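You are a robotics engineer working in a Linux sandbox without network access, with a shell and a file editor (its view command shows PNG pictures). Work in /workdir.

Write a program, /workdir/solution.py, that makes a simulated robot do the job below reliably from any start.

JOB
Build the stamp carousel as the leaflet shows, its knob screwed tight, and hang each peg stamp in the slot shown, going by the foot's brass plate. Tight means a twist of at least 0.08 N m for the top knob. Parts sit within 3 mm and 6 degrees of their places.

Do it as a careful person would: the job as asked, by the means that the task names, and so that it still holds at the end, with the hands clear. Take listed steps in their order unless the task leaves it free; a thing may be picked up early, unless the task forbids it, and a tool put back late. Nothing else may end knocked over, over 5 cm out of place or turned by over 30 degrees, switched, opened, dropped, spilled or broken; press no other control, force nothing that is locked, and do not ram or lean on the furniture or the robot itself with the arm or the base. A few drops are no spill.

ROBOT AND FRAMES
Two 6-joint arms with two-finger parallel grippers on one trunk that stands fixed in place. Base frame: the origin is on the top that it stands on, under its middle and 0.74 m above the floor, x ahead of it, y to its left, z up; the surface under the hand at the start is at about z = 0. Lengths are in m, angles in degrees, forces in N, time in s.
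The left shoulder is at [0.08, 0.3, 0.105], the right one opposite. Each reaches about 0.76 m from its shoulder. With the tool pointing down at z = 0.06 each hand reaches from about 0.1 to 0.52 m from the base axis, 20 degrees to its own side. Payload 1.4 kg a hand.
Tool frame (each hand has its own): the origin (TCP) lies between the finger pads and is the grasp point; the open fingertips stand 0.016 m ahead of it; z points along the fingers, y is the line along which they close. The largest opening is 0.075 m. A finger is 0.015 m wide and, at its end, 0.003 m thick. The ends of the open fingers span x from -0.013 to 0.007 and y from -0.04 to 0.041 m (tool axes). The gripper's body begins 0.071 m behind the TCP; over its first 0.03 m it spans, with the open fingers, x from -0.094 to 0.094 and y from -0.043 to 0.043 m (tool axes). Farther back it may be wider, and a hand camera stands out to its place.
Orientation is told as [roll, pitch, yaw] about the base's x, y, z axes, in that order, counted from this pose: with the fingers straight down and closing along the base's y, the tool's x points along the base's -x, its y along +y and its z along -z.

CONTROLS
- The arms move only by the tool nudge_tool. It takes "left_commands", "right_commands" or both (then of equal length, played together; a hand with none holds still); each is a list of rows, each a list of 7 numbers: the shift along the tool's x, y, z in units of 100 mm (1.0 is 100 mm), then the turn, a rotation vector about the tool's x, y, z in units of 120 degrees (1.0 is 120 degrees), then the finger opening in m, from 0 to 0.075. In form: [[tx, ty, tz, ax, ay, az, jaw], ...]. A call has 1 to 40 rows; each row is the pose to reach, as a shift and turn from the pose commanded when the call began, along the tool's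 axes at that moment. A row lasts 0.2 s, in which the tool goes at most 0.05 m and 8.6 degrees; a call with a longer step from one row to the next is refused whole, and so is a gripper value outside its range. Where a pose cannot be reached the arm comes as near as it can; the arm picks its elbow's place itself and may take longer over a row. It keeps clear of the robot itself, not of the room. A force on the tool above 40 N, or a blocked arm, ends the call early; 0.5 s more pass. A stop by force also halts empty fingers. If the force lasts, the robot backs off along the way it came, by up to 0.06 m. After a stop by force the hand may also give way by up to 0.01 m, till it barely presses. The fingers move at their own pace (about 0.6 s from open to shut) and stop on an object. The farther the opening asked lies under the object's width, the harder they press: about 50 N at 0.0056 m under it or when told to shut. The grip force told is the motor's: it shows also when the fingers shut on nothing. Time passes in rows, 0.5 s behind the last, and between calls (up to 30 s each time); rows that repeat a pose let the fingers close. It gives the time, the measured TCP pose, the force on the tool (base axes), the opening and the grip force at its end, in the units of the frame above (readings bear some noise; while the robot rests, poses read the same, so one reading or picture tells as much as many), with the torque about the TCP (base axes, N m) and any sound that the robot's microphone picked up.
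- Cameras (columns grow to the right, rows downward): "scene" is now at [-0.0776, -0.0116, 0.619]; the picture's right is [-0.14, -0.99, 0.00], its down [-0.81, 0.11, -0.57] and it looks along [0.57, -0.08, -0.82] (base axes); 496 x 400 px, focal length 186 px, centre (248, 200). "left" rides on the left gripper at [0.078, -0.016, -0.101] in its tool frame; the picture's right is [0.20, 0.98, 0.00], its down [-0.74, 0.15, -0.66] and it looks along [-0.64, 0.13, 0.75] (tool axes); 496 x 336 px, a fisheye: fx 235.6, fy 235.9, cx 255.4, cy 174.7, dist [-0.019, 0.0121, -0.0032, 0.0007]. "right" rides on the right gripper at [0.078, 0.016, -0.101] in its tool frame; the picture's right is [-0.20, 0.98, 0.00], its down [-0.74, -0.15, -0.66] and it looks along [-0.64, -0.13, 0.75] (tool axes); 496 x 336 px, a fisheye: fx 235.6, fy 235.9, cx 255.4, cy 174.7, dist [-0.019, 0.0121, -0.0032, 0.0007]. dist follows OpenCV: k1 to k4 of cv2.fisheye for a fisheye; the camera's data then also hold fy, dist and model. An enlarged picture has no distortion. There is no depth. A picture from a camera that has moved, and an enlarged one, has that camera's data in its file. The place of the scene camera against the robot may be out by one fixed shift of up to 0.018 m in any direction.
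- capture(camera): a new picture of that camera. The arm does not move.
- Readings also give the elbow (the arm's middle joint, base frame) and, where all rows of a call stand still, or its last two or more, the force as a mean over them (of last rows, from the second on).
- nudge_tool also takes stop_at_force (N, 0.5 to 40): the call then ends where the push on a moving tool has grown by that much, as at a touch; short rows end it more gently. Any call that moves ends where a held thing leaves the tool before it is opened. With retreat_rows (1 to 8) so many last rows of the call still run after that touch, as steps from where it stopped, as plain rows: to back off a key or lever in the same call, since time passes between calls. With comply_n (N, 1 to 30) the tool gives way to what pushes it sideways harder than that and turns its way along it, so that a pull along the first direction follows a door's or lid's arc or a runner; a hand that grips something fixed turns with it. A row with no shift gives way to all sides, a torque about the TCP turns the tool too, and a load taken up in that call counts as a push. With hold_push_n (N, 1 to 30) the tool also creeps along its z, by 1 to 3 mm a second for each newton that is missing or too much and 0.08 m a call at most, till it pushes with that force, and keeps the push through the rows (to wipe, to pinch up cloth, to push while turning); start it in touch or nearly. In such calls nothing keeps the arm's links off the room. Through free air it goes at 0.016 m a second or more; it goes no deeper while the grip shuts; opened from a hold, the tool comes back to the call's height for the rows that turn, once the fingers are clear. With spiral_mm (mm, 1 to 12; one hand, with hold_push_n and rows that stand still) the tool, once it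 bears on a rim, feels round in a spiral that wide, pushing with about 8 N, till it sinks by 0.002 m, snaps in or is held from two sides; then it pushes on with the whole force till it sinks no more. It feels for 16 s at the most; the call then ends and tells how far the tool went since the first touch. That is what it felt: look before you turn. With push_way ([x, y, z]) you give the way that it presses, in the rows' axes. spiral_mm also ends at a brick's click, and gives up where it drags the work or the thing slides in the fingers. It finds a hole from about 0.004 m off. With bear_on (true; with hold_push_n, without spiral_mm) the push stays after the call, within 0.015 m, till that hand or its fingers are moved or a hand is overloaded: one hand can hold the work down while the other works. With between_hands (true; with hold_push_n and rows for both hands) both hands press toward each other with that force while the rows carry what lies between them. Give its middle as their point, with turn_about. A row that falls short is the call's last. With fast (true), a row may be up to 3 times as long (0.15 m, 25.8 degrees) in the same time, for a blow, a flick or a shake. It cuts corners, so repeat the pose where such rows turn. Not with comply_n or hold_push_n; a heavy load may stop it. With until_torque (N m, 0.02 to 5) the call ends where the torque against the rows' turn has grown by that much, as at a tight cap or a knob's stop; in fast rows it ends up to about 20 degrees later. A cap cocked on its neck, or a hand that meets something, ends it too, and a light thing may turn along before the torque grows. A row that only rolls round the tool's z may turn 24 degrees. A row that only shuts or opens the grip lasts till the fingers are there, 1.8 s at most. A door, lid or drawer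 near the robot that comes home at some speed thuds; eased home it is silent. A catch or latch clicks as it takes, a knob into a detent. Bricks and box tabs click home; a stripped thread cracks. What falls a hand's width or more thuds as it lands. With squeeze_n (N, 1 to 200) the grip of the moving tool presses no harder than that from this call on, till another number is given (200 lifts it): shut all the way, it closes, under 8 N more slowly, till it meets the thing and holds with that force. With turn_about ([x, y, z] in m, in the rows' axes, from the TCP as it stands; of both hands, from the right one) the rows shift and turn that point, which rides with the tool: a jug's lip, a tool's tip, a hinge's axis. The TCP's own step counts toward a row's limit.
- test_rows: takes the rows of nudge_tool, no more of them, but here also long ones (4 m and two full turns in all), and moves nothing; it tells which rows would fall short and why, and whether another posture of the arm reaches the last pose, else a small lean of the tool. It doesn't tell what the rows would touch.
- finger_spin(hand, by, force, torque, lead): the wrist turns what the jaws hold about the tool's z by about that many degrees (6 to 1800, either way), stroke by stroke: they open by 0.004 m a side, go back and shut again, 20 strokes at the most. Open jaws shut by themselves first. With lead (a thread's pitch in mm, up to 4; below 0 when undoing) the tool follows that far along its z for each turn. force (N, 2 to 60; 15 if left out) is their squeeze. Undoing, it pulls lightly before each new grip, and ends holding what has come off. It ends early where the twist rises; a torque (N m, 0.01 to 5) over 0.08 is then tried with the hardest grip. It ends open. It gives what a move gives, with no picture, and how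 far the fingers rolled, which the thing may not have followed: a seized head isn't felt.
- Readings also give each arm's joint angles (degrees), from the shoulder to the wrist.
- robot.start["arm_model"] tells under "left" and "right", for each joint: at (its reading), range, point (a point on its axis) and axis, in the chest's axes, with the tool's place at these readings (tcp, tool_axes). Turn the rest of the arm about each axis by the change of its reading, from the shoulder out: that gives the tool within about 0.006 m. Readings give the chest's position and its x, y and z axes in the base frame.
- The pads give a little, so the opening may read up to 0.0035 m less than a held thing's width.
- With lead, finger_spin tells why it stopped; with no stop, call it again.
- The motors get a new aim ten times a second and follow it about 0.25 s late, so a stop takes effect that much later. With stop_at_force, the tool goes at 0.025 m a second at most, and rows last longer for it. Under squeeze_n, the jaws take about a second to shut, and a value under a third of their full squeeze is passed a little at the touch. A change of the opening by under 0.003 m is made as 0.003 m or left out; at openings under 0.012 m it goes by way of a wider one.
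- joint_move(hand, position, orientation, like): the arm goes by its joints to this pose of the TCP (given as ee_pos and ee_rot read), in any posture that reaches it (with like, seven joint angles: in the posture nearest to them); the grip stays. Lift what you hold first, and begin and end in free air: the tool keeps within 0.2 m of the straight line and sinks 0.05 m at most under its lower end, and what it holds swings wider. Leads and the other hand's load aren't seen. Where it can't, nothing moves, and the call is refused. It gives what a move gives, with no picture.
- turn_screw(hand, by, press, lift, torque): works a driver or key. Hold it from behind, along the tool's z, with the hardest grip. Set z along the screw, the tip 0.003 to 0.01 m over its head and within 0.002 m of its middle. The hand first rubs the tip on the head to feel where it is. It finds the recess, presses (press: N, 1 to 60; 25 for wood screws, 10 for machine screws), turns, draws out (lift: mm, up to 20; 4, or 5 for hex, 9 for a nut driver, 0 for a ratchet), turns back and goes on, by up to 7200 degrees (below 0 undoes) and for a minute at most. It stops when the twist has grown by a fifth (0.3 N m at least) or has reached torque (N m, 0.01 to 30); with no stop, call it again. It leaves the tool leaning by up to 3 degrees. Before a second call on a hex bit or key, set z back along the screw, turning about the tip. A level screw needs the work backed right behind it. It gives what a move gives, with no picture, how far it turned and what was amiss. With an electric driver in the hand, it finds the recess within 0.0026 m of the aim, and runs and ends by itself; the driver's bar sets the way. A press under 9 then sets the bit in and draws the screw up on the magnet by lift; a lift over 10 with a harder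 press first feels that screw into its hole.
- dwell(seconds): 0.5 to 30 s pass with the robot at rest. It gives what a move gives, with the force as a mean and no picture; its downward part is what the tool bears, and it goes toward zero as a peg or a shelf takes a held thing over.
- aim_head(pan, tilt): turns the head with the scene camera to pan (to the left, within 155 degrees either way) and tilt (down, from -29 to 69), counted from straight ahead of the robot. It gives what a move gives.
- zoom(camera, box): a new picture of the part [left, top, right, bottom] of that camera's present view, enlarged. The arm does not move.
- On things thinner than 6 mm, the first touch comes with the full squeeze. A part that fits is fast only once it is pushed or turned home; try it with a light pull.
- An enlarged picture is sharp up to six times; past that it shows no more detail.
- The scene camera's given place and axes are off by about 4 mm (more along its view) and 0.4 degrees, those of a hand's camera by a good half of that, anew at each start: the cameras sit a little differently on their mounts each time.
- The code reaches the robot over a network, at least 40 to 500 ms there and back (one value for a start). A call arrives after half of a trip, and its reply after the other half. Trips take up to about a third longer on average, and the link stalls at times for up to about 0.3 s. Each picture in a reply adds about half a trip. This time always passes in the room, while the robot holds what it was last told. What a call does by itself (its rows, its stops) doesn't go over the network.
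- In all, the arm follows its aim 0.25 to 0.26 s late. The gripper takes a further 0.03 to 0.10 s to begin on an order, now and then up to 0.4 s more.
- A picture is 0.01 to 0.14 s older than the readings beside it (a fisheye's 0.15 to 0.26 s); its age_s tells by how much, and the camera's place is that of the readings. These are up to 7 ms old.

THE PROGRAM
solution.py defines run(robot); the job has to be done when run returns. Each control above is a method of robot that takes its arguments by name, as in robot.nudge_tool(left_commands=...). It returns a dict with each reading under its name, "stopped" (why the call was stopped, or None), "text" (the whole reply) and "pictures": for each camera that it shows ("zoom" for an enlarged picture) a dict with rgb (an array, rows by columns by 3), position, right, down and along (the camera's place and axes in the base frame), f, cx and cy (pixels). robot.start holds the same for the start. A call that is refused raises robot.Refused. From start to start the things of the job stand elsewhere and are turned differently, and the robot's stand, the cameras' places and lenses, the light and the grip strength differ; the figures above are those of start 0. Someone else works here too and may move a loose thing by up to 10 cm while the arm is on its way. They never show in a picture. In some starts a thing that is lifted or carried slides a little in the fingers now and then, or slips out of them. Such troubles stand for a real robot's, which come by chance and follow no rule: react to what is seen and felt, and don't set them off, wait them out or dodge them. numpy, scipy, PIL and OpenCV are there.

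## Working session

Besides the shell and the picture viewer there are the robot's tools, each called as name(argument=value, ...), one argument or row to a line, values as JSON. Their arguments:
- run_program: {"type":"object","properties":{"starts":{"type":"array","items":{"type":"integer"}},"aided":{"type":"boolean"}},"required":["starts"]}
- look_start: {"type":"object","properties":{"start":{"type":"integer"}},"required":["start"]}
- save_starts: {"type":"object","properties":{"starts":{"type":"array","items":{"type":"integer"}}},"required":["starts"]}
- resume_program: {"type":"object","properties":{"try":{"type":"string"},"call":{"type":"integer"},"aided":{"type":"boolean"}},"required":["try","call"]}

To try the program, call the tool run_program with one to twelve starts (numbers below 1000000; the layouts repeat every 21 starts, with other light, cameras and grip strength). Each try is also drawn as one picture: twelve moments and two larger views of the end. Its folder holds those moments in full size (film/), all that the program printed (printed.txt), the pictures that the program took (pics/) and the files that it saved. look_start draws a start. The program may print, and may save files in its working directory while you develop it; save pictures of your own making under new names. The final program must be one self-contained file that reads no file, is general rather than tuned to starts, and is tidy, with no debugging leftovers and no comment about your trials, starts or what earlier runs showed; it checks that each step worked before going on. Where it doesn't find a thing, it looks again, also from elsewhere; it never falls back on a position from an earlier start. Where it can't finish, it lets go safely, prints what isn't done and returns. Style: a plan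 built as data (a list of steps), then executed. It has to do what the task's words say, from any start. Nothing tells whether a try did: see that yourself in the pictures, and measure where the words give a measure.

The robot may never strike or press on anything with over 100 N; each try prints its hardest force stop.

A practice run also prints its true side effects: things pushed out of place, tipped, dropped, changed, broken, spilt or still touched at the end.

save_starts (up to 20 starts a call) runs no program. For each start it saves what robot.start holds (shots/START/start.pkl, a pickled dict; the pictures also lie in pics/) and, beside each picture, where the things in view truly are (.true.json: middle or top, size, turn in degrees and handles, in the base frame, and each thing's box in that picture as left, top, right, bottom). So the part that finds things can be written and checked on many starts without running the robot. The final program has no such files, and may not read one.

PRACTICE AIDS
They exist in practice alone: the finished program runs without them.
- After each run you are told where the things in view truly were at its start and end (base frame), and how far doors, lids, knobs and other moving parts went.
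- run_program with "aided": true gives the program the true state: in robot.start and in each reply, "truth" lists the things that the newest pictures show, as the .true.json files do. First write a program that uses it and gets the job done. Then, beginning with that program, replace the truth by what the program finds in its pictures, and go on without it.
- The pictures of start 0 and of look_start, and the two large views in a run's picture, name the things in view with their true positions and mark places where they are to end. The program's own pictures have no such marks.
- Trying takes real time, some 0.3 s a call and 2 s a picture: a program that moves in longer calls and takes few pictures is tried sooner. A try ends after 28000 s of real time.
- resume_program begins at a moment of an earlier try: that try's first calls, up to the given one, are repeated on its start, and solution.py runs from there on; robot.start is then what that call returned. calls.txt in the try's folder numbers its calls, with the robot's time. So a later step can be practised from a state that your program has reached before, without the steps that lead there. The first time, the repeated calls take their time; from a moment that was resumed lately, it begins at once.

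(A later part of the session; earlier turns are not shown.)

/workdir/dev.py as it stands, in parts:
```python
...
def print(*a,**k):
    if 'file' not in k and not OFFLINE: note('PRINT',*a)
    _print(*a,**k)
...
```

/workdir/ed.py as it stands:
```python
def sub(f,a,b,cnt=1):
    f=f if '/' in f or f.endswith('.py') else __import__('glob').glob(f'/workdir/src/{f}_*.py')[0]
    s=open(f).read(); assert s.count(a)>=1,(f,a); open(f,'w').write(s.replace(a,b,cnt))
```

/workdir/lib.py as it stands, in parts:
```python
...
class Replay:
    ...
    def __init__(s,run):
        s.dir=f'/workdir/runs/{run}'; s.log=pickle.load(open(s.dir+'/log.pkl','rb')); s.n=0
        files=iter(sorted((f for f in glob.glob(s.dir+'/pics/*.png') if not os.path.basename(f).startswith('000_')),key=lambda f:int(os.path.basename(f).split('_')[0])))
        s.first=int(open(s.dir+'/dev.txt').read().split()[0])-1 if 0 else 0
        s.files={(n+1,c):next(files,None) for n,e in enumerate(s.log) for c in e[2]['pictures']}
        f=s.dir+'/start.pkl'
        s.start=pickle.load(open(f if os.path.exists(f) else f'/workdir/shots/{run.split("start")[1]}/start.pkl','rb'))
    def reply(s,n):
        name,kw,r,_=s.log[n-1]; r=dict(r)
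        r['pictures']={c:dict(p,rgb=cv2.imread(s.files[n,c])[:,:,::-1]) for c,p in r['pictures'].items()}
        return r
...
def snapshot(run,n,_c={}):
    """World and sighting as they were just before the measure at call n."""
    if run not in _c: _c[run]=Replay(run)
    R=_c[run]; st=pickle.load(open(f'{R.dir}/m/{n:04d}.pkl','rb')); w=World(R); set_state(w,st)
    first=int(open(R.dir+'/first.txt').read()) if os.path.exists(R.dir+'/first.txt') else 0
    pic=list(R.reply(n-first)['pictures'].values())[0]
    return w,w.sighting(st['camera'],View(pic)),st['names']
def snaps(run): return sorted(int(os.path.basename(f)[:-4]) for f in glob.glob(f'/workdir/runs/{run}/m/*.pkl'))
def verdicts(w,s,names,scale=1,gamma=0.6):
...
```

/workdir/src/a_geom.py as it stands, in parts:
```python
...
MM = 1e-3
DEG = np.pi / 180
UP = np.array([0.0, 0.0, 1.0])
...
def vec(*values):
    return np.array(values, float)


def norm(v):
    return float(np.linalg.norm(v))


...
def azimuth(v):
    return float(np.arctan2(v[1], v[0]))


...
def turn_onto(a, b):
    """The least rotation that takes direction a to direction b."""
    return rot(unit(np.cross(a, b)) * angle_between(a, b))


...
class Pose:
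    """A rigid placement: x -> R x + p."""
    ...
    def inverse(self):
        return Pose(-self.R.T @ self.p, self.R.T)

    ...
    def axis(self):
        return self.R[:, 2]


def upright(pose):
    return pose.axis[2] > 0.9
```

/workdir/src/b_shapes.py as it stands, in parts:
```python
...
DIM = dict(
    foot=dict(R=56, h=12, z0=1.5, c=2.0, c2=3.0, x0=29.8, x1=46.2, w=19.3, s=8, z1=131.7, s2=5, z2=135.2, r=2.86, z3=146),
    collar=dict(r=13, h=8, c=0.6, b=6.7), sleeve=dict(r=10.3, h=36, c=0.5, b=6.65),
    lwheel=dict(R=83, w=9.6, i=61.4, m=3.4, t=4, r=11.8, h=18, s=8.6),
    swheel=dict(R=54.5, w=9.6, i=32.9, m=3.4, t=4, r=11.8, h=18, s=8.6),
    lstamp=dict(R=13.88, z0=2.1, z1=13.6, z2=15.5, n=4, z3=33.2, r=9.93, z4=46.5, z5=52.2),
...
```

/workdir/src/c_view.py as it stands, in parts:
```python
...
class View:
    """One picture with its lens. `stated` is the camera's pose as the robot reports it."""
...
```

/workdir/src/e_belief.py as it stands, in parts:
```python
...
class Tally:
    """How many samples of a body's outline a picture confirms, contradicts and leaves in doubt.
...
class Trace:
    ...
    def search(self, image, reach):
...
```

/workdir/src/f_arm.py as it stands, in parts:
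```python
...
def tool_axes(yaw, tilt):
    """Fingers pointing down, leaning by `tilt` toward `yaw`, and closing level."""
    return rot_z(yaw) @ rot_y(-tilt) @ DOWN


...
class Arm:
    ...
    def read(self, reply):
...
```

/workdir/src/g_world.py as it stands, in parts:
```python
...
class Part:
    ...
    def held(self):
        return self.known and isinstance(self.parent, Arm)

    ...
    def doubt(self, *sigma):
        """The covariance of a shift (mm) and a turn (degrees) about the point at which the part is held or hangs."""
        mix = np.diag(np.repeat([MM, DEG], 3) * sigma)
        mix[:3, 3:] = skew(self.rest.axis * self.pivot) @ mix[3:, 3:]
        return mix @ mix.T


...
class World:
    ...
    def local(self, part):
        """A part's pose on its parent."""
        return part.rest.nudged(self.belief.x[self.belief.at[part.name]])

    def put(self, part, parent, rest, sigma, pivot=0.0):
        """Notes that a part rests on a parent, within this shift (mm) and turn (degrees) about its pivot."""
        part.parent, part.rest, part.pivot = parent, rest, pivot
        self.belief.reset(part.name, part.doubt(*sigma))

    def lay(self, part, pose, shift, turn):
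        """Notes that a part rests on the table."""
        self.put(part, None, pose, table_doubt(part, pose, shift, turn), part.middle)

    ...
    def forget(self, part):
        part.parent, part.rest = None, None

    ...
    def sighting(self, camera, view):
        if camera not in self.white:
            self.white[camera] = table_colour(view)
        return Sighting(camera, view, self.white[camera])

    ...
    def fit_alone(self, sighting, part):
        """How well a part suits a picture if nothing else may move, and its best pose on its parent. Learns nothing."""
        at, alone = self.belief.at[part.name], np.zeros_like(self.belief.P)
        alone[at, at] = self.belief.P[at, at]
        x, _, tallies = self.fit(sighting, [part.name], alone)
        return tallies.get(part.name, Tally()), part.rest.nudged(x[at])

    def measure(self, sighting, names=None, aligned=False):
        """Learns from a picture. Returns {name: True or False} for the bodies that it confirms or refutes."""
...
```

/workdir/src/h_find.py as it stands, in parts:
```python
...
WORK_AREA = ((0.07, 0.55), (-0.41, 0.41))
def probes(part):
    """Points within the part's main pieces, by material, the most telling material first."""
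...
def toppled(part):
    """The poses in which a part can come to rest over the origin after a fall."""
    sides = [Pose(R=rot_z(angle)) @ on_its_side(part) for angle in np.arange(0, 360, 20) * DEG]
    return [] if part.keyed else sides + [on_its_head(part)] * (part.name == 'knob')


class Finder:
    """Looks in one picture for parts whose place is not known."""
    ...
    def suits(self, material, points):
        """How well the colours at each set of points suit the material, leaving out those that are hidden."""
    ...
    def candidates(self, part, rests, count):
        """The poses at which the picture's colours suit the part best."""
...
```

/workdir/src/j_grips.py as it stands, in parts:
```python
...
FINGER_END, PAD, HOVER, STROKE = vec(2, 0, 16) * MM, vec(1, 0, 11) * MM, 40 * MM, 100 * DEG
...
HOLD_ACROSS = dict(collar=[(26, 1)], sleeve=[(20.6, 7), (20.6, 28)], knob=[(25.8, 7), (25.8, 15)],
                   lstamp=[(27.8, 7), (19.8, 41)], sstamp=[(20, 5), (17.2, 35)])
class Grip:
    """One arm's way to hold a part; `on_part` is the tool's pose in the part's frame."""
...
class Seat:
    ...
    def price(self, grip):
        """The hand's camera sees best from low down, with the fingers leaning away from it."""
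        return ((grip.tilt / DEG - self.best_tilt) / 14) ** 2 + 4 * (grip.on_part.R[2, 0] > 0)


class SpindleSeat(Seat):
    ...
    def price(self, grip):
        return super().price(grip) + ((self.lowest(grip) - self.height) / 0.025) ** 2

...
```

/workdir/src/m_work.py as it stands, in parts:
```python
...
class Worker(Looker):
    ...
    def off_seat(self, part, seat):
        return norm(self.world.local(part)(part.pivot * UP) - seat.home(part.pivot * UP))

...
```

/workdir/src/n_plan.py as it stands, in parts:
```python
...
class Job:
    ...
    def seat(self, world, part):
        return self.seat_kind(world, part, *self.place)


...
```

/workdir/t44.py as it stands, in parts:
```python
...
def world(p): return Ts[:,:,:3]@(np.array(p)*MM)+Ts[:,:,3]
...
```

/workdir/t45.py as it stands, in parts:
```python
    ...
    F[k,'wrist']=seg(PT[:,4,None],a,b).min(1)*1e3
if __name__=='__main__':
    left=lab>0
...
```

```bash
cd /workdir && cat src/d_match.py src/e_belief.py
```

```text
# ---------------------------------------------------------------- colours and edges

# Colours as shares of the table's colour in the same camera.
COLOUR = dict(foot=(0.33, 0.54, 0.49), brass=(0.82, 0.64, 0.27), wood=(0.80, 0.58, 0.38), steel=(0.7, 0.7, 0.7),
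              hole=(0.1, 0.1, 0.1), black=(0.22, 0.22, 0.23), finger=(0.27, 0.27, 0.27), hub=(0.22, 0.21, 0.21),
              red=(0.87, 0.26, 0.24), orange=(0.99, 0.50, 0.21), yellow=(1.0, 0.80, 0.22), green=(0.27, 0.62, 0.32),
              teal=(0.21, 0.61, 0.60), blue=(0.25, 0.38, 0.75), purple=(0.49, 0.31, 0.68), pink=(0.98, 0.58, 0.69),
              white=(1.13, 1.10, 1.05), grey=(0.6, 0.6, 0.61), brown=(0.44, 0.29, 0.20), rubber=(0.56, 0.28, 0.24))
BRIGHTNESS = dict(hole=(0.0, 1.0), black=(0.0, 0.36), hub=(0.0, 0.4), finger=(0.0, 0.42), steel=(0.25, 1.6), white=(0.75, 2.0), grey=(0.36, 0.75),
                  wood=(0.27, 1.1), brown=(0.15, 0.42), rubber=(0.12, 0.6))
GLOSSY = LARGE + ('brown', 'foot', 'brass')


def likeness(rgb, material):
    """0 to 1: how well these colours (shares of the table's) suit the material, in light or shade."""
    light = rgb.mean(-1)
    r, g, b = COLOUR[material]
    mean = (r + g + b) / 3
    low, high = BRIGHTNESS.get(material, (0.5 * mean, 1.7 * mean))
    cost = (np.maximum(low - light, 0) ** 2 + np.maximum(light - high, 0) ** 2) / 0.07 ** 2
    if material == 'hole':
        return np.exp(-0.5 * cost)
    scale = 1 / (light + 0.15)
    u, v = (rgb[..., 0] - rgb[..., 1]) * scale, (rgb[..., 2] - rgb[..., 1]) * scale
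    tint = vec(r - g, b - g) / mean
    strength = norm(tint)
    if strength < 0.1:
        return np.exp(-0.5 * (cost + (u * u + v * v) / (0.16 if material == 'hub' else 0.07) ** 2))
    along = (u * tint[0] + v * tint[1]) / strength
    across = (u * tint[1] - v * tint[0]) / strength
    due = strength * light * scale
    off = np.maximum(np.maximum((0.35 if material == 'foot' else 0.8) * due - along, along - 1.3 * due), 0)
    return np.exp(-0.5 * (cost + (off ** 2 + across ** 2) / (0.04 + 0.04 * strength) ** 2))


def contrast(a, b):
    """Difference of two colours, in which tint counts more than shading."""
    d = a - b
    grey = d.mean(-1)
    return np.sqrt(grey ** 2 + 2.5 * np.sum((d - grey[..., None]) ** 2, -1))


def edge_merit(inside, outside, material, core=None, least=0.03):
    """0 to 1: how well a pair of colours suits an edge of this material. Gloss hides the colour at a rim, but not at its `core`."""
    step = contrast(inside, outside) / (0.25 + 0.5 * (inside.mean(-1) + outside.mean(-1)))
    suits = likeness(inside, material) if core is None else np.maximum(likeness(inside, material), 0.7 * likeness(core, material))
    merit = step ** 2 / (step ** 2 + 0.08 ** 2) * (least + (1 - least) * suits)
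    if material == 'hole':
        return merit * (inside.mean(-1) < outside.mean(-1))
    if material == 'white':
        return merit * np.where(inside.mean(-1) > outside.mean(-1), 1.0, 0.4)
    return merit if material in ('steel', 'grey') else merit * (1 - 0.75 * likeness(outside, material))


def edge_candidates(image, uv, normal, material, reach, depth, keep=3):
    """Offsets along each normal at which an edge of the material may lie, and their merits."""
    steps = np.arange(-reach - 3, reach + 4)
    line = uv[:, None] + steps[:, None] * normal[:, None]
    side = 1.2 * normal[:, None, ::-1] * [1, -1]
    profile = (sample(image, line) + sample(image, line + side) + sample(image, line - side)) / 3
    slope = contrast(profile[:, 2:], profile[:, :-2])[:, 1:-1]
    left, middle, right = slope[:, :-2], slope[:, 1:-1], slope[:, 2:]
    core = sample(image, line[:, 3:-3] - (depth[:, None] * normal)[:, None]) if material in GLOSSY else None
    merit = edge_merit((profile[:, :-6] + profile[:, 1:-5]) / 2, (profile[:, 6:] + profile[:, 5:-1]) / 2, material, core,
                       0.25 if reach <= 6 else 0.03)
    strongest = cv2.dilate(slope.astype(np.float32), np.ones((1, 9), np.uint8))[:, 1:-1]
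    merit *= ((middle >= left) & (middle > right)) * (middle / np.maximum(strongest, 1e-6))
    offset = steps[3:-3] + 0.5 * (right - left) / np.maximum(2 * middle - left - right, 1e-6)
    best = np.argsort(-merit, 1)[:, :keep]
    merit = np.take_along_axis(merit, best, 1)
    return np.where(merit > 0, np.take_along_axis(offset, best, 1), 0.0), merit


# ---------------------------------------------------------------- estimation

def covariance(sigma):
    """A list of standard deviations as a covariance matrix; a matrix stays as it is."""
    sigma = np.asarray(sigma, float)
    return sigma if sigma.ndim == 2 else np.diag(sigma ** 2)


class Belief:
    """Named blocks of unknowns with one joint Gaussian."""

    def __init__(self):
        self.x, self.P, self.at = np.zeros(0), np.zeros((0, 0)), {}

    def reset(self, name, sigma, value=0.0):
        """Starts a block anew, independent of all else."""
        if name not in self.at:
            self.at[name] = slice(len(self.x), len(self.x) + len(sigma))
            self.x, self.P = np.pad(self.x, (0, len(sigma))), np.pad(self.P, (0, len(sigma)))
        at = self.at[name]
        self.x[at], self.P[at], self.P[:, at] = value, 0.0, 0.0
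        self.P[at, at] = covariance(sigma)

    def loosened(self, sigmas):
        """The covariance with more doubt in these blocks, given as {name: sigma}."""
        P = self.P.copy()
        for name, sigma in sigmas.items():
            P[self.at[name], self.at[name]] += covariance(sigma)
        return P

    def loosen(self, name, sigma):
        self.P = self.loosened({name: sigma})

    def fade(self, name, share, sigma):
        """Keeps only this share of what is known of a block whose lasting spread is `sigma`."""
        at = self.at[name]
        self.x[at] *= share
        self.P[at] *= share
        self.P[:, at] *= share
        self.loosen(name, np.asarray(sigma) * np.sqrt(1 - share ** 2))


def conditioned(x, P, H, g):
    """Mean and covariance after evidence with information H and pull g, both taken at x."""
    used = np.flatnonzero(np.abs(H).sum(0) > 0)
    if not len(used):
        return x, P
    H = H[np.ix_(used, used)]
    gain = np.linalg.solve((np.eye(len(used)) + H @ P[np.ix_(used, used)]).T, P[:, used].T).T
    P = P - gain @ H @ P[used]
    return x + gain @ g[used], (P + P.T) / 2


class Tally:
    """How many samples of a body's outline a picture confirms, contradicts and leaves in doubt.

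    `share` is that of the samples with an edge, `likeness` that of those whose edge also has the right colour.
    """

    def __init__(self, found=0.0, against=0.0, vague=0.0, coloured=0.0):
        self.found, self.against, self.count = found, against, found + against + vague
        self.share, self.likeness = found / max(self.count, 1e-9), coloured / max(self.count, 1e-9)


class Trace:
    """The outline samples of one body in one picture, and how they move with the unknowns."""

    def __init__(self, view, name, pieces, camera, camera_slopes, pose, pose_slopes):
        self.name, self.pieces = name, pieces
        self.uv, self.normal, X, self.glossy = (np.concatenate([getattr(o, key)[o.free] for o in pieces]) for key in ('uv', 'normal', 'X', 'glossy'))
        self.material = np.concatenate([[o.piece.material] * o.free.sum() for o in pieces])
        self.weight = np.concatenate([np.full(o.free.sum(), min(1.0, o.spacing / 6)) for o in pieces])
        scale = view.f[0] / np.linalg.norm(X, axis=1)
        roughness = np.concatenate([np.full(o.free.sum(), o.piece.roughness) for o in pieces])
        self.blur, self.depth = np.maximum(1.0, roughness * scale), np.maximum(2.5, 2.2 * MM * scale)
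        swell = np.maximum(0.25, SWELL_DOUBT * scale)
        self.swellings = np.array([swell * (self.material == material) for material in set(self.material)] + [8 * swell * self.glossy]).T
        lens = np.stack([(view.project(X + 1e-6 * e) - self.uv) / 1e-6 for e in np.eye(3)], -1) @ camera.R.T
        arm = camera(X) - pose.p
        self.flow = np.concatenate([lens, np.cross(arm[:, None], lens)], -1)
        self.J = np.einsum('ni,nij->nj', self.normal, self.flow)
        carried = camera_slopes.copy()
        carried[:3] -= skew(pose.p - camera.p) @ camera_slopes[3:]
        self.A = pose_slopes - carried

    def spread(self, P):
        """Root mean square doubt of the samples' places, in pixels."""
        flow = self.flow.reshape(-1, 6)
        return float(np.sqrt(max(np.mean(np.sum(flow @ (self.A @ P @ self.A.T) * flow, 1)), 0)))

    def search(self, image, reach):
        self.offset, self.merit, self.alien = np.zeros((len(self.uv), 3)), np.zeros((len(self.uv), 3)), np.zeros(len(self.uv), bool)
        inside = sample(image, self.uv - self.depth[:, None] * self.normal)
        for material in set(self.material):
            mine = self.material == material
            self.offset[mine], self.merit[mine] = edge_candidates(image, self.uv[mine], self.normal[mine], material, reach, self.depth[mine])
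            self.alien[mine] = likeness(inside[mine], material) < (0 if material == 'steel' else 0.03)
        self.alien &= ~self.glossy

    def tally(self):
        found = self.support > 0.15
        vague = np.where((self.material == 'steel') | self.glossy, 0.15, 0.5)
        coloured = found & (self.merit.max(1) > 0.3)
        return Tally(*(self.weight @ kind for kind in (found, ~found & self.alien, vague * (~found & ~self.alien), coloured)))

    def evidence(self, step, blur):
        """Information and pull on the unknowns from the edges near the outline moved by `step`."""
        miss, blur = self.offset - (self.J @ (self.A @ step))[:, None], np.maximum(self.blur, blur)
        fit = self.merit * np.exp(-0.5 * (miss / blur[:, None]) ** 2)
        self.support = fit.max(1)
        share = fit / (fit.sum(1, keepdims=True) + 0.08)
        weight = share.sum(1)
        target = (share * self.offset).sum(1) / np.maximum(weight, 1e-9)
        weight = weight * self.weight / (0.55 * blur) ** 2
        J = np.c_[self.J, self.swellings]
        H, g = J.T @ (weight[:, None] * J), J.T @ (weight * target)
        kept = np.linalg.inv(np.eye(len(H)) + H * np.r_[MODEL_DOUBT ** 2, np.ones(len(H) - 6)])
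        H, g = (kept @ H)[:6, :6], (kept @ g)[:6]
        return self.A.T @ ((H + H.T) / 2) @ self.A, self.A.T @ g


# What a single picture cannot settle about one body: its shift and turn, and a swelling of its outline.
MODEL_DOUBT, SWELL_DOUBT = np.repeat([0.12 * MM, 0.2 * DEG], 3), 0.1 * MM


def coarse_search(image, traces, P):
    """Tries the widest ways in which the outlines may be off. Gives the best step and the doubt that is left."""
    picks = [np.unique(np.linspace(0, len(t.uv) - 1, int(np.clip(t.weight.sum(), 6, 900 / max(len(traces), 6)))).astype(int)) for t in traces]
    flow = np.concatenate([t.flow[k] @ t.A for t, k in zip(traces, picks)])
    uv, normal, material = (np.concatenate([getattr(t, key)[k] for t, k in zip(traces, picks)]) for key in ('uv', 'normal', 'material'))
    used = np.flatnonzero(np.abs(flow).sum((0, 1)) > 0)
    flow, step = flow[:, :, used], np.zeros(len(P))
    for _ in range(5):
        values, vectors = np.linalg.eigh(P[np.ix_(used, used)])
        root = vectors * np.sqrt(np.maximum(values, 0))
        _, size, ways = np.linalg.svd(flow.reshape(-1, len(used)) @ root / np.sqrt(len(uv)), full_matrices=False)
        if size[0] < 2.5:
            break
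        pitch = max(2.0, (np.prod(np.maximum(6 * size[:3], 3)) / 2500) ** (1 / 3), 6 * size[0] / 36)
        axes = [np.arange(-int(3 * s / pitch), int(3 * s / pitch) + 1) * pitch / max(s, 1e-9) for s in size[:3]]
        grid = np.stack(np.meshgrid(*axes), -1).reshape(-1, len(axes))
        grid = grid[np.sum(grid ** 2, 1) < 3.2 ** 2]
        modes = root @ ways[:len(axes)].T
        places = uv + flow @ step[used] + np.einsum('nik,hk->hni', flow @ modes, grid)
        score = -0.25 * np.sum(grid ** 2, 1)
        for kind in set(material):
            mine = material == kind
            across = max(2.0, 0.7 * pitch) * normal[mine]
            merit = edge_merit(sample(image, places[:, mine] - across), sample(image, places[:, mine] + across), kind)
            score += merit.sum(1) * (0.4 if kind in ('steel', 'grey', 'hole') else 1.0)
        reading = np.zeros((len(axes), len(P)))
        reading[:, used] = np.linalg.pinv(root).T.dot(ways[:len(axes)].T).T
        step = step + P @ reading.T @ grid[score.argmax()]
        P = conditioned(step, P, reading.T @ (((size[:3] / (0.6 * pitch)) ** 2)[:, None] * reading), np.zeros(len(P)))[1]
    return step, P


def fit_picture(x0, P0, view, image, camera_of, bodies_of, measured, aligned=False):
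    """Fits the outlines of the `measured` bodies to a picture; `aligned` ones need no wide search.

    camera_of(x) gives the camera's pose and slopes; bodies_of(x) gives {name: (shape, pose, slopes)}.
    Returns the new mean and covariance, and a tally for each body in sight.
    """
    def traces_at(x):
        camera, camera_slopes = camera_of(x)
        bodies = bodies_of(x)
        seen = outlines(view, camera, {name: body[:2] for name, body in bodies.items()})
        traces = []
        for name in measured:
            pieces = [o for o in seen if o.name == name and o.free.any()]
            if sum(o.free.sum() for o in pieces) >= 8:
                traces.append(Trace(view, name, pieces, camera, camera_slopes, *bodies[name][1:]))
        return traces

    x, P, doubt = x0, P0, P0
    traces = traces_at(x)
    if not aligned and any(t.spread(P) > 2.5 for t in traces):
        step, doubt = coarse_search(image, traces, P)
        x = x + step
        traces = traces_at(x)
    for widest, blurs in ((14, (1.0, 0.7, 0.5, 0.35, 0.25)), (5, (0.5, 0.35, 0.25)), (3, (0.3, 0.0, 0.0)))[aligned:]:
        if not traces:
            return x0, P0, {}
        reach = [int(min(3 * t.spread(doubt) + 2, widest - 1) + min(np.median(t.blur) ** 1.5, 2 * np.median(t.blur))) for t in traces]
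        for trace, r in zip(traces, reach):
            trace.search(image, r)
        found = x
        for share in blurs:
            parts = [t.evidence(found - x, 0.6 * r * share) for t, r in zip(traces, reach)]
            H, g = sum(p[0] for p in parts), sum(p[1] for p in parts)
            found, P = conditioned(x0, P0, H, g + H @ (x - x0))
        x, last = found, traces
        if widest > 3:
            traces = traces_at(x)
    return x, P, {t.name: t.tally() for t in last}
```

```bash
cd /workdir && cat > t54.py <<'E'
from lib import *
ims=[]
for a in sys.argv[2:]:
    run,n=a.split(':'); w,s,names=snapshot(run,int(n)); p=w.parts[sys.argv[1]]
    b=w.local(p); v=w.measure(s,names); L=w.local(p); t=w.tallies.get(p.name,Tally())
    print(a,'before',b.p*1e3,b.axis[:2]*57,'after',L.p*1e3,L.axis[:2]*57,'pivot',p.pivot,v.get(p.name),'%.2f/%.0f'%(t.share,t.count),'lwheel',w.local(w.parts['lwheel']).p*1e3)
    im=verdicts(w,s,list(w.tallies),1,0.6); ims.append(cv2.copyMakeBorder(im,0,496-im.shape[0],0,496-im.shape[1],0) if im.shape[1]<=496 else cv2.resize(im,(496,496)))
cv2.imwrite('o.png',np.hstack(ims))
E
python3 t54.py sleeve2 028_start11:336 028_start11:337 028_start11:370; grep -h "DONE the .*\(sleeve\|collar\|wheel\)" runs/02[458]*/dev.txt | sed 's/wheel \[.*calls/calls/; s/calls.*//' | python3 -c "
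import sys,re,collections,numpy as np
d=collections.defaultdict(list)
for l in sys.stdin:
    m=re.match(r'DONE (.*) off \[(.*?)\] \[(.*?)\]',l); d[m.group(1)].append([float(x) for x in (m.group(2)+' '+m.group(3)).split()])
np.set_printoptions(precision=2,suppress=True)
for k,v in d.items(): v=np.array(v); print(k,len(v),'mean',v.mean(0),'sd',v.std(0),'max',np.linalg.norm(v[:,:3],axis=1).max().round(1))"
```

```text
028_start11:336 before [ 0.  0. 74.] [0. 0.] after [ 1.36 -1.28 73.39] [-0.63  1.08] pivot 0.0 True 0.74/22 lwheel [-0.26  0.15 56.13]
028_start11:337 before [ 1.36 -1.29 73.39] [-0.64  1.08] after [ 3.17 -2.79 75.81] [-2.56  2.38] pivot 0.0 True 0.83/98 lwheel [-0.29  0.18 56.13]
028_start11:370 before [ 3.18 -3.56 75.78] [-3.05  4.07] after [ 2.91 -2.91 75.96] [-2.68  2.94] pivot 0.0 True 0.80/99 lwheel [-0.4   0.26 56.02]
the lower collar 30 mean [-0.24 -0.17  0.2  -0.   -0.43  0.  ] sd [0.19 0.23 0.27 0.17 0.1  0.  ] max 0.9
the lower sleeve 30 mean [-0.15  0.02  0.3  -0.28 -0.32  0.  ] sd [0.25 0.3  0.3  0.13 0.12 0.  ] max 1.2
the large wheel 30 mean [-0.13  0.06  0.   -0.04  0.14  0.28] sd [0.17 0.14 0.24 0.05 0.08 0.32] max 0.6
the large purple stamp 30 mean [-0.07  0.1   0.13  0.02  0.28  0.  ] sd [0.2  0.41 0.06 0.14 0.19 0.  ] max 0.9
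the large green stamp 30 mean [-0.93  0.2  -0.04 -0.12 -0.17  0.  ] sd [0.11 0.43 0.05 0.48 0.84 0.  ] max 1.4
the large teal stamp 30 mean [-0.93  0.08 -0.08  0.2   0.59  0.  ] sd [0.11 0.43 0.04 0.28 0.52 0.  ] max 1.3
the large orange stamp 30 mean [-0.78  0.07 -0.03 -0.74  0.77  0.  ] sd [0.19 0.33 0.06 0.34 0.45 0.  ] max 1.1
the large blue stamp 30 mean [-0.13  0.31  0.09  0.05  0.21  0.  ] sd [0.25 0.36 0.04 0.18 0.28 0.  ] max 1.1
the large red stamp 30 mean [-0.26  0.2  -0.02  0.02 -0.06  0.  ] sd [0.11 0.47 0.05 0.12 0.12 0.  ] max 0.9
the large pink stamp 30 mean [-0.16 -0.33  0.12  0.07  0.05  0.  ] sd [0.14 0.38 0.06 0.22 0.25 0.  ] max 1.1
the large yellow stamp 28 mean [-0.61  0.22 -0.05 -0.58  0.96  0.  ] sd [0.2  0.38 0.06 0.42 0.96 0.  ] max 1.1
the upper sleeve 27 mean [ 0.59 -0.66  0.09 -0.35 -0.56  0.  ] sd [0.68 0.56 0.75 0.52 0.6  0.  ] max 2.6
the small wheel 27 mean [ 0.34 -0.14  0.75  0.07  0.11 -0.04] sd [0.13 0.46 0.15 0.11 0.05 0.19] max 1.2
the small white stamp 26 mean [-0.35  0.15  0.09  0.03 -0.07  0.  ] sd [0.09 0.37 0.03 0.09 0.17 0.  ] max 0.9
the small brown stamp 27 mean [-0.41  0.27  0.01 -0.19 -0.77  0.  ] sd [0.38 0.39 0.06 0.4  0.57 0.  ] max 1.1
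the small grey stamp 26 mean [-0.82 -0.36 -0.09 -0.45  0.33  0.  ] sd [0.19 0.61 0.05 1.24 1.49 0.  ] max 1.8
the small black stamp 28 mean [-0.22 -0.38 -0.03  0.05 -0.6   0.  ] sd [0.33 0.45 0.07 0.6  1.29 0.  ] max 1.3
the upper collar 25 mean [-0.2   0.01 -0.1   0.25  0.47  0.  ] sd [0.19 0.32 0.21 0.14 0.18 0.  ] max 0.8
the knob 24 mean [-0.34 -0.21  0.52  0.    0.    0.  ] sd [0.13 0.19 0.14 0.   0.   0.  ] max 0.9
```

View /workdir/o.png

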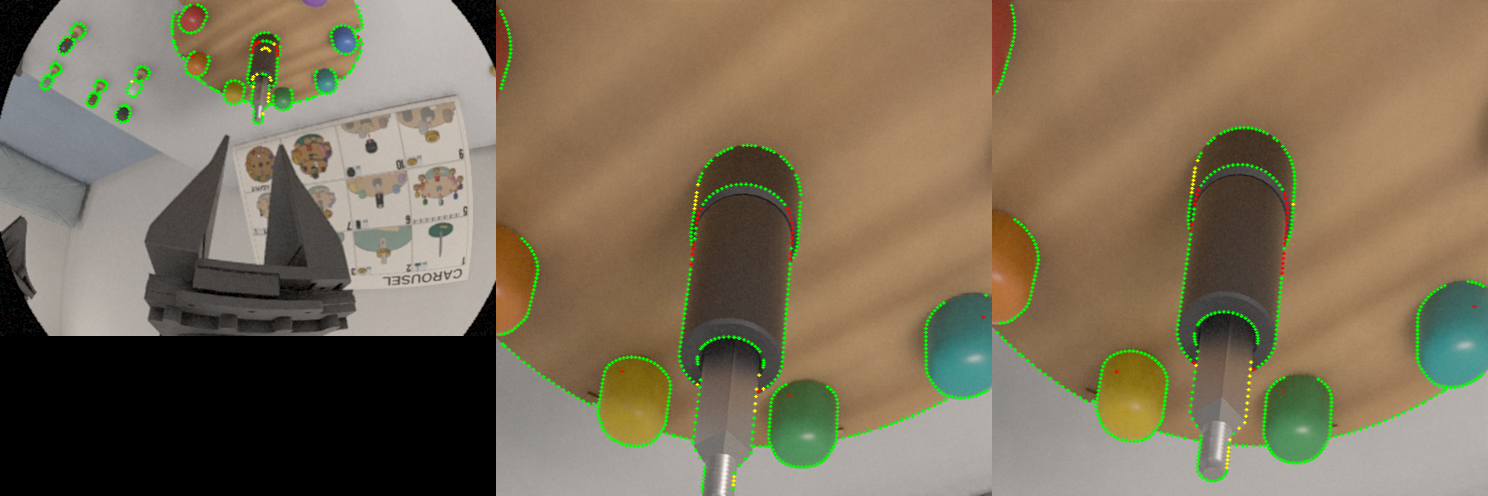

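```bash
cd /workdir && python3 - <<'E'
from ed import sub
sub('g','''        return self.doubt(1, 1, 0.4, 1, 1, 2 * self.keyed)
''','''        if self.parent.name == 'foot' and not self.keyed:
            return self.doubt(0.1, 0.1, 0.6, 0.1, 0.1, 0)
        return self.doubt(1, 1, 0.4, 1, 1, 2 * self.keyed)
''')
sub('m',"world.put(part, world.foot, seat.home, (0.5, 0.5, 1, 0.5, 0.5, 3 * part.keyed))","world.put(part, world.foot, seat.home, (0.5, 0.5, 1, 0.5, 0.5, 3) if part.keyed else (0.3, 0.3, 1, 0.3, 0.3, 0))")
sub('m',"return seen and bool(self.off_seat(part, seat) < 2.8 * MM)","return seen and bool(self.world.local(part).p[2] < seat.height + 2.8 * MM)")
E
cat > t55.py <<'E'
from lib import *
ims=[]
for a in sys.argv[1:]:
    run,n=a.split(':'); R=Replay(run); first=int(open(R.dir+'/first.txt').read()) if os.path.exists(R.dir+'/first.txt') else 0
    im=list(R.reply(int(n)-first)['pictures'].values())[0]['rgb'][:,:,::-1]; im=(255*(im/255.)**0.8).astype('u1')
    ims.append(cv2.copyMakeBorder(im,0,496-im.shape[0],0,496-im.shape[1],0))
while len(ims)%3 and len(ims)>3: ims.append(0*ims[0])
cv2.imwrite('o.png',np.vstack([np.hstack(ims[i:i+3]) for i in range(0,len(ims),3)]))
E
python3 t55.py 028_start33:346 028_start33:347 028_start33:391 028_start33:365 028_start33:394 028_start33:395; sed -n 80,92p src/b_shapes.py
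```

```text
DIM = dict(
    foot=dict(R=56, h=12, z0=1.5, c=2.0, c2=3.0, x0=29.8, x1=46.2, w=19.3, s=8, z1=131.7, s2=5, z2=135.2, r=2.86, z3=146),
    collar=dict(r=13, h=8, c=0.6, b=6.7), sleeve=dict(r=10.3, h=36, c=0.5, b=6.65),
    lwheel=dict(R=83, w=9.6, i=61.4, m=3.4, t=4, r=11.8, h=18, s=8.6),
    swheel=dict(R=54.5, w=9.6, i=32.9, m=3.4, t=4, r=11.8, h=18, s=8.6),
    lstamp=dict(R=13.88, z0=2.1, z1=13.6, z2=15.5, n=4, z3=33.2, r=9.93, z4=46.5, z5=52.2),
    sstamp=dict(R=10, z0=1.8, z1=9.3, z2=11.2, n=4, z3=27.55, r=8.47, z4=40.6, z5=46.4),
    knob=dict(b=8.7, z0=6.1, r=12.9, z1=8, z2=20.8, t=10, h=24, hole=3.8))
LARGE = ('red', 'orange', 'yellow', 'green', 'teal', 'blue', 'purple', 'pink')
SMALL = ('white', 'black', 'grey', 'brown')
PART_NAMES = ('foot', 'lwheel', 'swheel') + LARGE + ('brown', 'black', 'white', 'grey', 'collar1', 'collar2', 'sleeve1', 'sleeve2', 'knob')
# Number of slots, angle of the first from the square's side, and the radius at which a stamp hangs.
SLOTS = dict(lwheel=(8, np.pi / 8, 66 * MM), swheel=(4, 0.0, 37.6 * MM))
```

View /workdir/o.png

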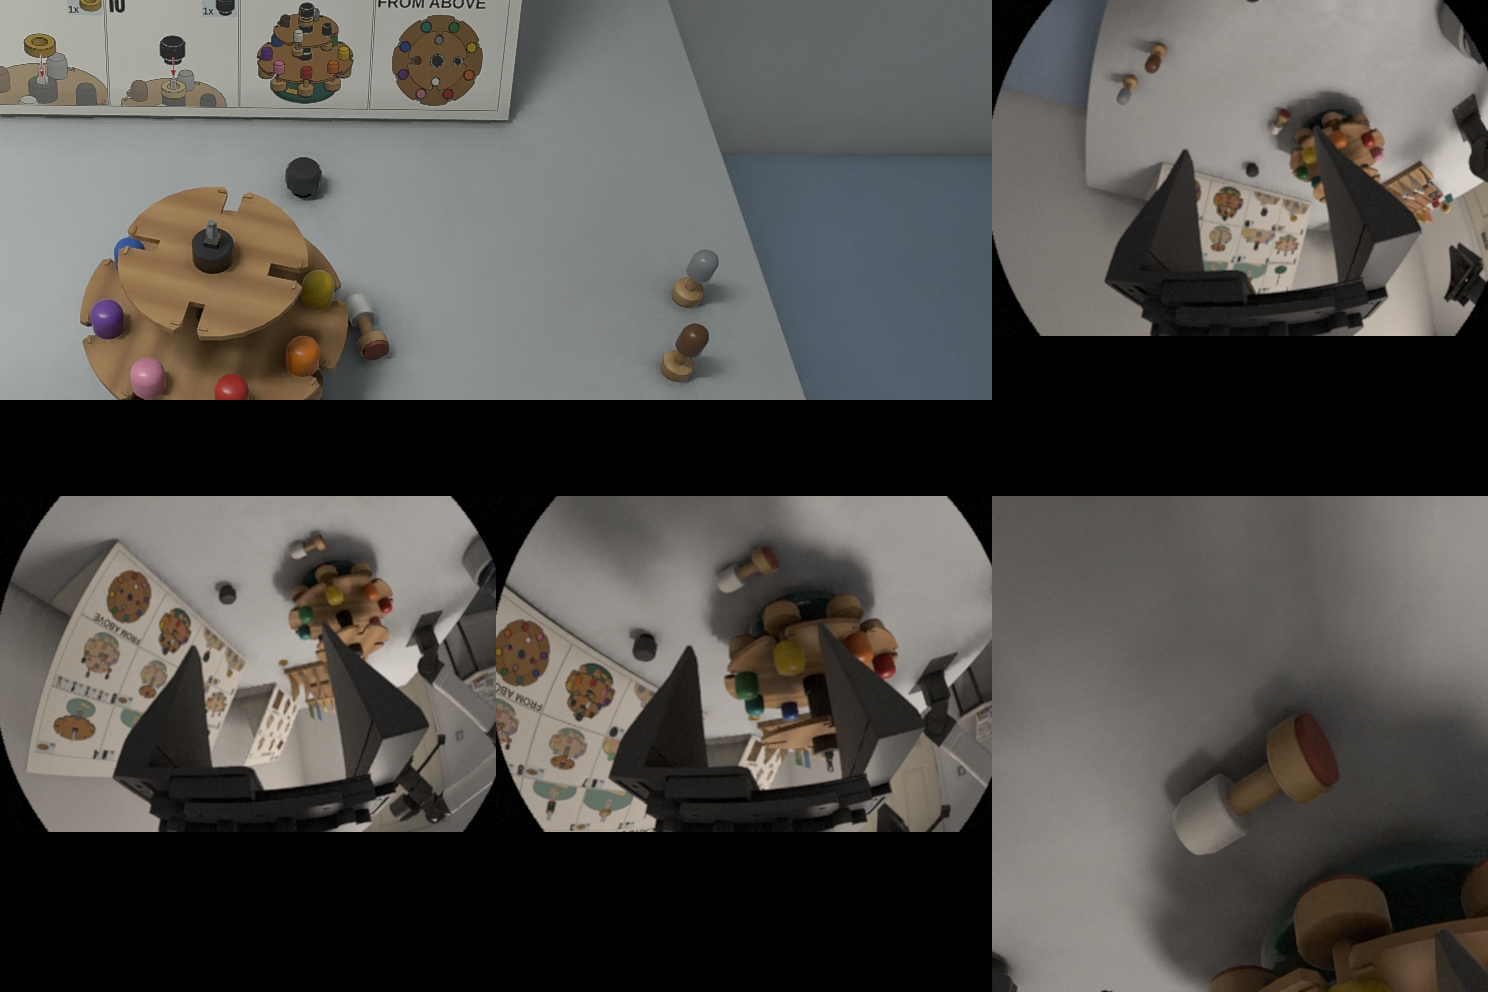

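```bash
cd /workdir && cat > t56.py <<'E'
from lib import *
def pano(run,n):
    R=Replay(run); first=int(open(R.dir+'/first.txt').read()) if os.path.exists(R.dir+'/first.txt') else 0
    t=[R.reply(n-first-5+i)['pictures']['zoom'] for i in range(6)]
    return View(dict(t[0],rgb=np.vstack([np.hstack([x['rgb'] for x in t[:3]]),np.hstack([x['rgb'] for x in t[3:]])])))
def load(a):
    run,n=a.split(':'); n=int(n); m=max(k for k in snaps(run) if k<=n); w,s,_=snapshot(run,m)
    if s.camera=='scene' and m==n: s=w.sighting('scene',pano(run,n))
    w.measure(s)
    if m!=n: s=w.sighting(s.camera,View(Replay(run).reply(n)['pictures']['zoom']))
    return w,s
if __name__=='__main__':
  name=sys.argv[1]
  for a in sys.argv[2:]:
    w,s=load(a); p=w.parts[name]; w.forget(p); f=Finder(w,s,WORK_AREA); f.scores={}; out=[]
    for pose in f.candidates(p,toppled(p),10):
        w.lay(p,pose,3,10); t,q=w.fit_alone(s,p); w.forget(p)
        out.append((t.share*min(1,t.count/12),f'{(q(p.middle*UP)*1e3)[:2].round()} az{azimuth(q.axis)/DEG:.0f} share {t.share:.2f} like {t.likeness:.2f} n {t.count:.0f} '+' '.join(f'{m}:{f.suits(m,q(pts)):.2f}' for m,pts in probes(p))))
    print(a); [print('   ',o[1]) for o in sorted(out,reverse=True)[:3]]
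E
python3 t56.py white 028_start33:350 028_start33:352 028_start33:356 028_start33:363 028_start33:365 028_start33:371 028_start33:391 028_start33:395
```

```text
028_start33:350
    [308. -92.] az-151 share 0.48 like 0.31 n 24 wood:0.78 white:0.95
    [337. -94.] az-34 share 0.47 like 0.33 n 29 wood:0.83 white:0.99
    [271. 331.] az-95 share 0.45 like 0.36 n 23 wood:0.92 white:0.98
028_start33:352
    [302. 334.] az-116 share 0.64 like 0.55 n 13 wood:0.86 white:0.99
    [344. 334.] az-110 share 0.65 like 0.49 n 12 wood:0.89 white:0.99
    [381. 333.] az-120 share 0.70 like 0.64 n 10 wood:0.90 white:0.99
028_start33:356
    [458. 326.] az-130 share 0.74 like 0.67 n 8 wood:0.61 white:0.93
    [277. 328.] az-48 share 0.53 like 0.37 n 9 wood:0.78 white:0.85
    [299. 326.] az-116 share 0.60 like 0.46 n 8 wood:0.80 white:0.98
028_start33:363
    [311. -96.] az-136 share 0.90 like 0.69 n 11 wood:0.74 white:0.91
    [341. -88.] az-9 share 0.56 like 0.44 n 13 wood:0.62 white:0.53
    [339. -95.] az-79 share 0.64 like 0.59 n 9 wood:0.62 white:0.96
028_start33:365
    [338. -96.] az-42 share 0.65 like 0.65 n 12 wood:0.68 white:0.80
    [ 318. -101.] az-114 share 0.63 like 0.43 n 13 wood:0.57 white:0.99
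    [308. -93.] az-150 share 0.58 like 0.49 n 13 wood:0.67 white:0.78
028_start33:371
    [339. -79.] az15 share 0.80 like 0.65 n 17 wood:0.73 white:0.35
    [ 316. -100.] az-113 share 0.79 like 0.54 n 13 wood:0.78 white:0.94
    [306. -91.] az-158 share 0.78 like 0.39 n 14 wood:0.70 white:0.64
028_start33:391
    [340. -80.] az14 share 0.85 like 0.77 n 14 wood:0.71 white:0.40
    [310. -97.] az-134 share 0.84 like 0.61 n 10 wood:0.73 white:0.86
    [339. -89.] az-14 share 0.66 like 0.40 n 15 wood:0.66 white:0.54
028_start33:395
    [397.  -1.] az-22 share 0.45 like 0.14 n 15 wood:0.00 white:0.90
    [307. -88.] az-165 share 0.21 like 0.20 n 83 wood:0.76 white:0.23
    [311. -96.] az-132 share 0.15 like 0.10 n 84 wood:0.70 white:0.08
```

```bash
cd /workdir && cat > slips.py <<'E'
import glob,re,sys,json,numpy as np,pickle
for d in sorted(sum((glob.glob(f'runs/{a}_start*') for a in sys.argv[1:]),[])):
    L=open(d+'/dev.txt').read().split('\n')
    for i,l in enumerate(L):
        if 'has slipped' in l:
            name=l.split(': ')[1].split()[0]; mv=L[i-1]; at=re.search(r'at=\[(.*?)\]',mv).group(1).split()
            k=max(j for j in range(i) if L[j].startswith('=====')); frm=re.search(r'at \[(.*?)\]',L[k]).group(1).split()
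            nm=sum(' move ' in x for x in L[k:i]); ww=[j for j in range(k,i) if ' move ' in L[j] and float(re.search(r'w=([\d.]+)',L[j]).group(1))<28.5]
            land=next((re.search(name+r':([\d.]+)@\[(.*?)\]\[(.*?)\]',x) for x in L[i:] if x.startswith('find') and re.search(name+r':[\d.]+@',x)),None)
            print(d[5:],name,'from',frm[:2],'move',len(ww),mv.split()[3],'slip at',at,'->',land and (land.group(1),land.group(2).split()[:2],land.group(3).split()[2]))
E
python3 slips.py 020 024 025 028
```

```text
020_start1 knob from ['442.', '23.1'] move 3 22 slip at ['422.8', '67.1', '81.9'] -> ('0.93', ['474.4', '82.6'], '1.')
020_start2 purple from ['158.4', '127.3'] move 3 9 slip at ['248.7', '103.4', '123.4'] -> ('0.85', ['143.7', '138.7'], '-0.1')
025_start11 yellow from ['198.2', '253.'] move 3 24 slip at ['286.7', '113.3', '233.9'] -> ('0.91', ['480.9', '51.1'], '-0.1')
025_start11 yellow from ['479.9', '51.1'] move 3 27 slip at ['178.', '-72.', '162.9'] -> ('0.99', ['212.5', '-219.3'], '-0.1')
025_start17 lwheel from ['425.8', '-178.4'] move 3 18 slip at ['423.6', '-183.5', '177.3'] -> ('1.00', ['431.5', '-175.9'], '1.')
025_start19 lwheel from ['425.', '-196.2'] move 3 21 slip at ['417.9', '-196.8', '187.6'] -> ('1.00', ['430.9', '-194.5'], '1.')
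028_start13 red from ['155.5', '76.7'] move 3 12 slip at ['197.3', '45.8', '118.9'] -> ('0.95', ['157.7', '99.'], '-0.1')
028_start13 red from ['157.8', '98.6'] move 3 11 slip at ['176.5', '12.9', '117.1'] -> ('0.99', ['242.8', '159.1'], '-0.1')
028_start13 red from ['242.8', '159.1'] move 3 22 slip at ['241.6', '163.9', '84.7'] -> ('0.97', ['282.7', '135.'], '-0.1')
028_start13 red from ['282.7', '135.'] move 2 6 slip at ['285.8', '131.8', '64.6'] -> ('0.97', ['270.2', '110.8'], '-0.1')
028_start13 pink from ['321.3', '299.9'] move 3 16 slip at ['318.7', '291.9', '129.9'] -> ('0.96', ['296.4', '277.9'], '-0.1')
028_start19 pink from ['310.9', '282.5'] move 2 6 slip at ['308.4', '283.8', '92.9'] -> ('0.95', ['291.5', '281.2'], '-0.1')
028_start33 white from ['271.4', '-230.5'] move 3 15 slip at ['274.4', '-39.2', '180.7'] -> ('0.77', ['317.', '-86.'], '-0.1')
028_start38 sleeve1 from ['386.3', '162.6'] move 3 15 slip at ['386.6', '162.2', '177.5'] -> ('0.98', ['368.8', '98.3'], '0.')
```

```bash
cd /workdir && cp -r src src_028 && python3 - <<'E'
from ed import sub
# grips by the ends
sub('j','''    return [Grip(arm, part, pose.inverse() @ Pose(pose(along * MM * UP), tool_axes(yaw, tilt * DEG)) @ Pose(-PAD), width * MM)
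            for width, along in HOLD_ACROSS[part.kind] for yaw in azimuth(pose.axis) + vec(0, np.pi) for tilt in (-15, -4, 8, 20, 32)]
''','''    holds = [(width * MM, along * MM, 0) for width, along in HOLD_ACROSS[part.kind]] + [(2 * part.middle, part.middle, np.pi / 2)]
    return [Grip(arm, part, pose.inverse() @ Pose(pose(along * UP), tool_axes(yaw + way, tilt * DEG)) @ Pose(-PAD), width)
            for width, along, way in holds for yaw in azimuth(pose.axis) + vec(0, np.pi) for tilt in (-24, -15, -4, 8, 20, 32, 42)]
''')
sub('j','''    """The grips on a part as it stands or lies."""''','''    """The grips on a part as it stands or lies. A lying one can be held across or by its two ends."""''')
sub('j','''        self.from_above = self.tilt < 46 * DEG
''','''        self.from_above, self.by_ends = self.tilt < 46 * DEG, abs(on_part.R[2, 1]) > 0.7
''')
sub('j',"return super().price(grip) if upright(self.home) else 0.0","return super().price(grip) if upright(self.home) else 4.0 * grip.by_ends")
sub('m',"turn_onto(held.axis, held.axis * [1, 0, 1]) @ held.R)","turn_onto(held.axis, held.axis * ([0, 1, 0] if grip.by_ends else [1, 0, 1])) @ held.R)")
# white in shade
sub('d',"white=(1.13, 1.10, 1.05),","white=(1.13, 1.10, 1.05), lit=(1.13, 1.10, 1.05),")
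sub('d',"white=(0.75, 2.0),","white=(0.45, 2.0), lit=(0.75, 2.0),")
sub('h','''            faces = ('wood', 'rubber') if material == 'wood' else (material,)
''','''            faces = dict(wood=('wood', 'rubber'), white=('white' if self.world.parts['grey'].known else 'lit',)).get(material, (material,))
''')
sub('h','''    return sorted(groups.items(),''','''    if part.kind.endswith('stamp'):
        size = DIM[part.kind]
        groups['wood'] = np.vstack([groups['wood'], np.linspace(size['z2'] + 3, size['z3'] - 3, 10)[:, None] * MM * UP])
    return sorted(groups.items(),''')
E
python3 t56.py white 028_start33:350 028_start33:352 028_start33:356 028_start33:363 028_start33:365 028_start33:371 028_start33:391 028_start33:395; ls t*.py | tr '\n' ' '; cat t12.py
```

```text
028_start33:350
    [305. -86.] az-175 share 0.63 like 0.50 n 26 wood:0.63 white:1.00
    [340. 335.] az-76 share 0.53 like 0.37 n 22 wood:0.84 white:0.98
    [337. -94.] az-34 share 0.48 like 0.32 n 30 wood:0.65 white:0.99
028_start33:352
    [381. 338.] az-99 share 0.71 like 0.52 n 11 wood:0.79 white:0.99
    [321. 342.] az-58 share 0.60 like 0.25 n 15 wood:0.82 white:0.76
    [366. 340.] az-94 share 0.63 like 0.32 n 11 wood:0.83 white:0.98
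028_start33:356
    [382. 326.] az-93 share 0.76 like 0.70 n 9 wood:0.71 white:0.98
    [457. 326.] az-129 share 0.69 like 0.62 n 7 wood:0.49 white:0.95
    [483. 353.] az-23 share 0.51 like 0.37 n 10 wood:0.86 white:0.92
028_start33:363
    [340. -81.] az12 share 0.93 like 0.89 n 13 wood:0.75 white:0.63
    [311. -96.] az-136 share 0.84 like 0.73 n 10 wood:0.65 white:0.99
    [340. -88.] az-10 share 0.70 like 0.45 n 13 wood:0.47 white:0.90
028_start33:365
    [340. -78.] az13 share 0.81 like 0.65 n 17 wood:0.87 white:0.77
    [340. -86.] az-7 share 0.76 like 0.71 n 15 wood:0.67 white:0.78
    [ 331. -100.] az-66 share 0.62 like 0.56 n 11 wood:0.45 white:0.99
028_start33:371
    [339. -79.] az14 share 0.86 like 0.78 n 17 wood:0.75 white:0.60
    [305. -88.] az-168 share 0.73 like 0.42 n 13 wood:0.53 white:0.96
    [309. -96.] az-137 share 0.68 like 0.53 n 13 wood:0.58 white:1.00
028_start33:391
    [340. -81.] az11 share 0.92 like 0.79 n 14 wood:0.74 white:0.67
    [339. -80.] az15 share 0.90 like 0.85 n 14 wood:0.76 white:0.65
    [310. -96.] az-138 share 0.90 like 0.74 n 11 wood:0.62 white:0.99
028_start33:395
    [339. -79.] az15 share 0.95 like 0.91 n 102 wood:0.81 white:0.53
    [339. -79.] az15 share 0.94 like 0.90 n 102 wood:0.81 white:0.53
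    [381.  -1.] az10 share 0.34 like 0.08 n 18 wood:0.06 white:0.50
t1.py t10.py t11.py t12.py t13.py t14.py t15.py t16.py t17.py t18.py t19.py t2.py t20.py t21.py t22.py t23.py t24.py t25.py t26.py t27.py t28.py t29.py t3.py t30.py t31.py t32.py t33.py t34.py t35.py t36.py t37.py t38.py t39.py t4.py t40.py t41.py t42.py t43.py t44.py t45.py t46.py t47.py t48.py t49.py t5.py t50.py t51.py t52.py t53.py t54.py t55.py t56.py t6.py t7.py t8.py t9.py exec(open('lib.py').read())
for st in sys.argv[1:]:
    r=Replay(f'009_start{st}'); w=World(r); r.n=2; w.call('nudge_tool'); w.capture('scene'); s=w.panorama()
    t=time.time(); F=Finder(w,s); out=[]
    F.find(list(w.parts.values()))
    for k,sc in F.scores.items():
        sc=sorted(sc)[::-1]+[0,0]
        if sc[0]<0.8 or sc[1]>0.45 and k not in('collar1','sleeve1'): out.append('%s %.2f/%.2f'%(k,sc[0],sc[1]))
    T=truth(st); E={k:min(((w.pose(w.parts[k]).p-T[j].p)[:2]*1e3 for j in T if j[:5]==k[:5]),key=norm) for k in T if w.parts[k].known}
    m=np.median(list(E.values()),0)
    print(st,'%.1fs'%(time.time()-t),out,'missing',[p.name for p in w.parts.values() if not p.known],'off',m,'max',max((round(norm(e-m),1),k) for k,e in E.items()),
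      'yaw',[round(wrap(azimuth(w.pose(w.parts[k]).R[:,0])-azimuth(T[k].R[:,0]),per*DEG)/DEG,1) for k,per in(('foot',360),('lwheel',45),('swheel',90)) if w.parts[k].known],w.belief.x[:6]*U,np.sqrt(np.diag(w.belief.P))[:6]*U)
    cv2.imwrite(f'pics/f{st}.png',overlay(w,s,label=True))
```

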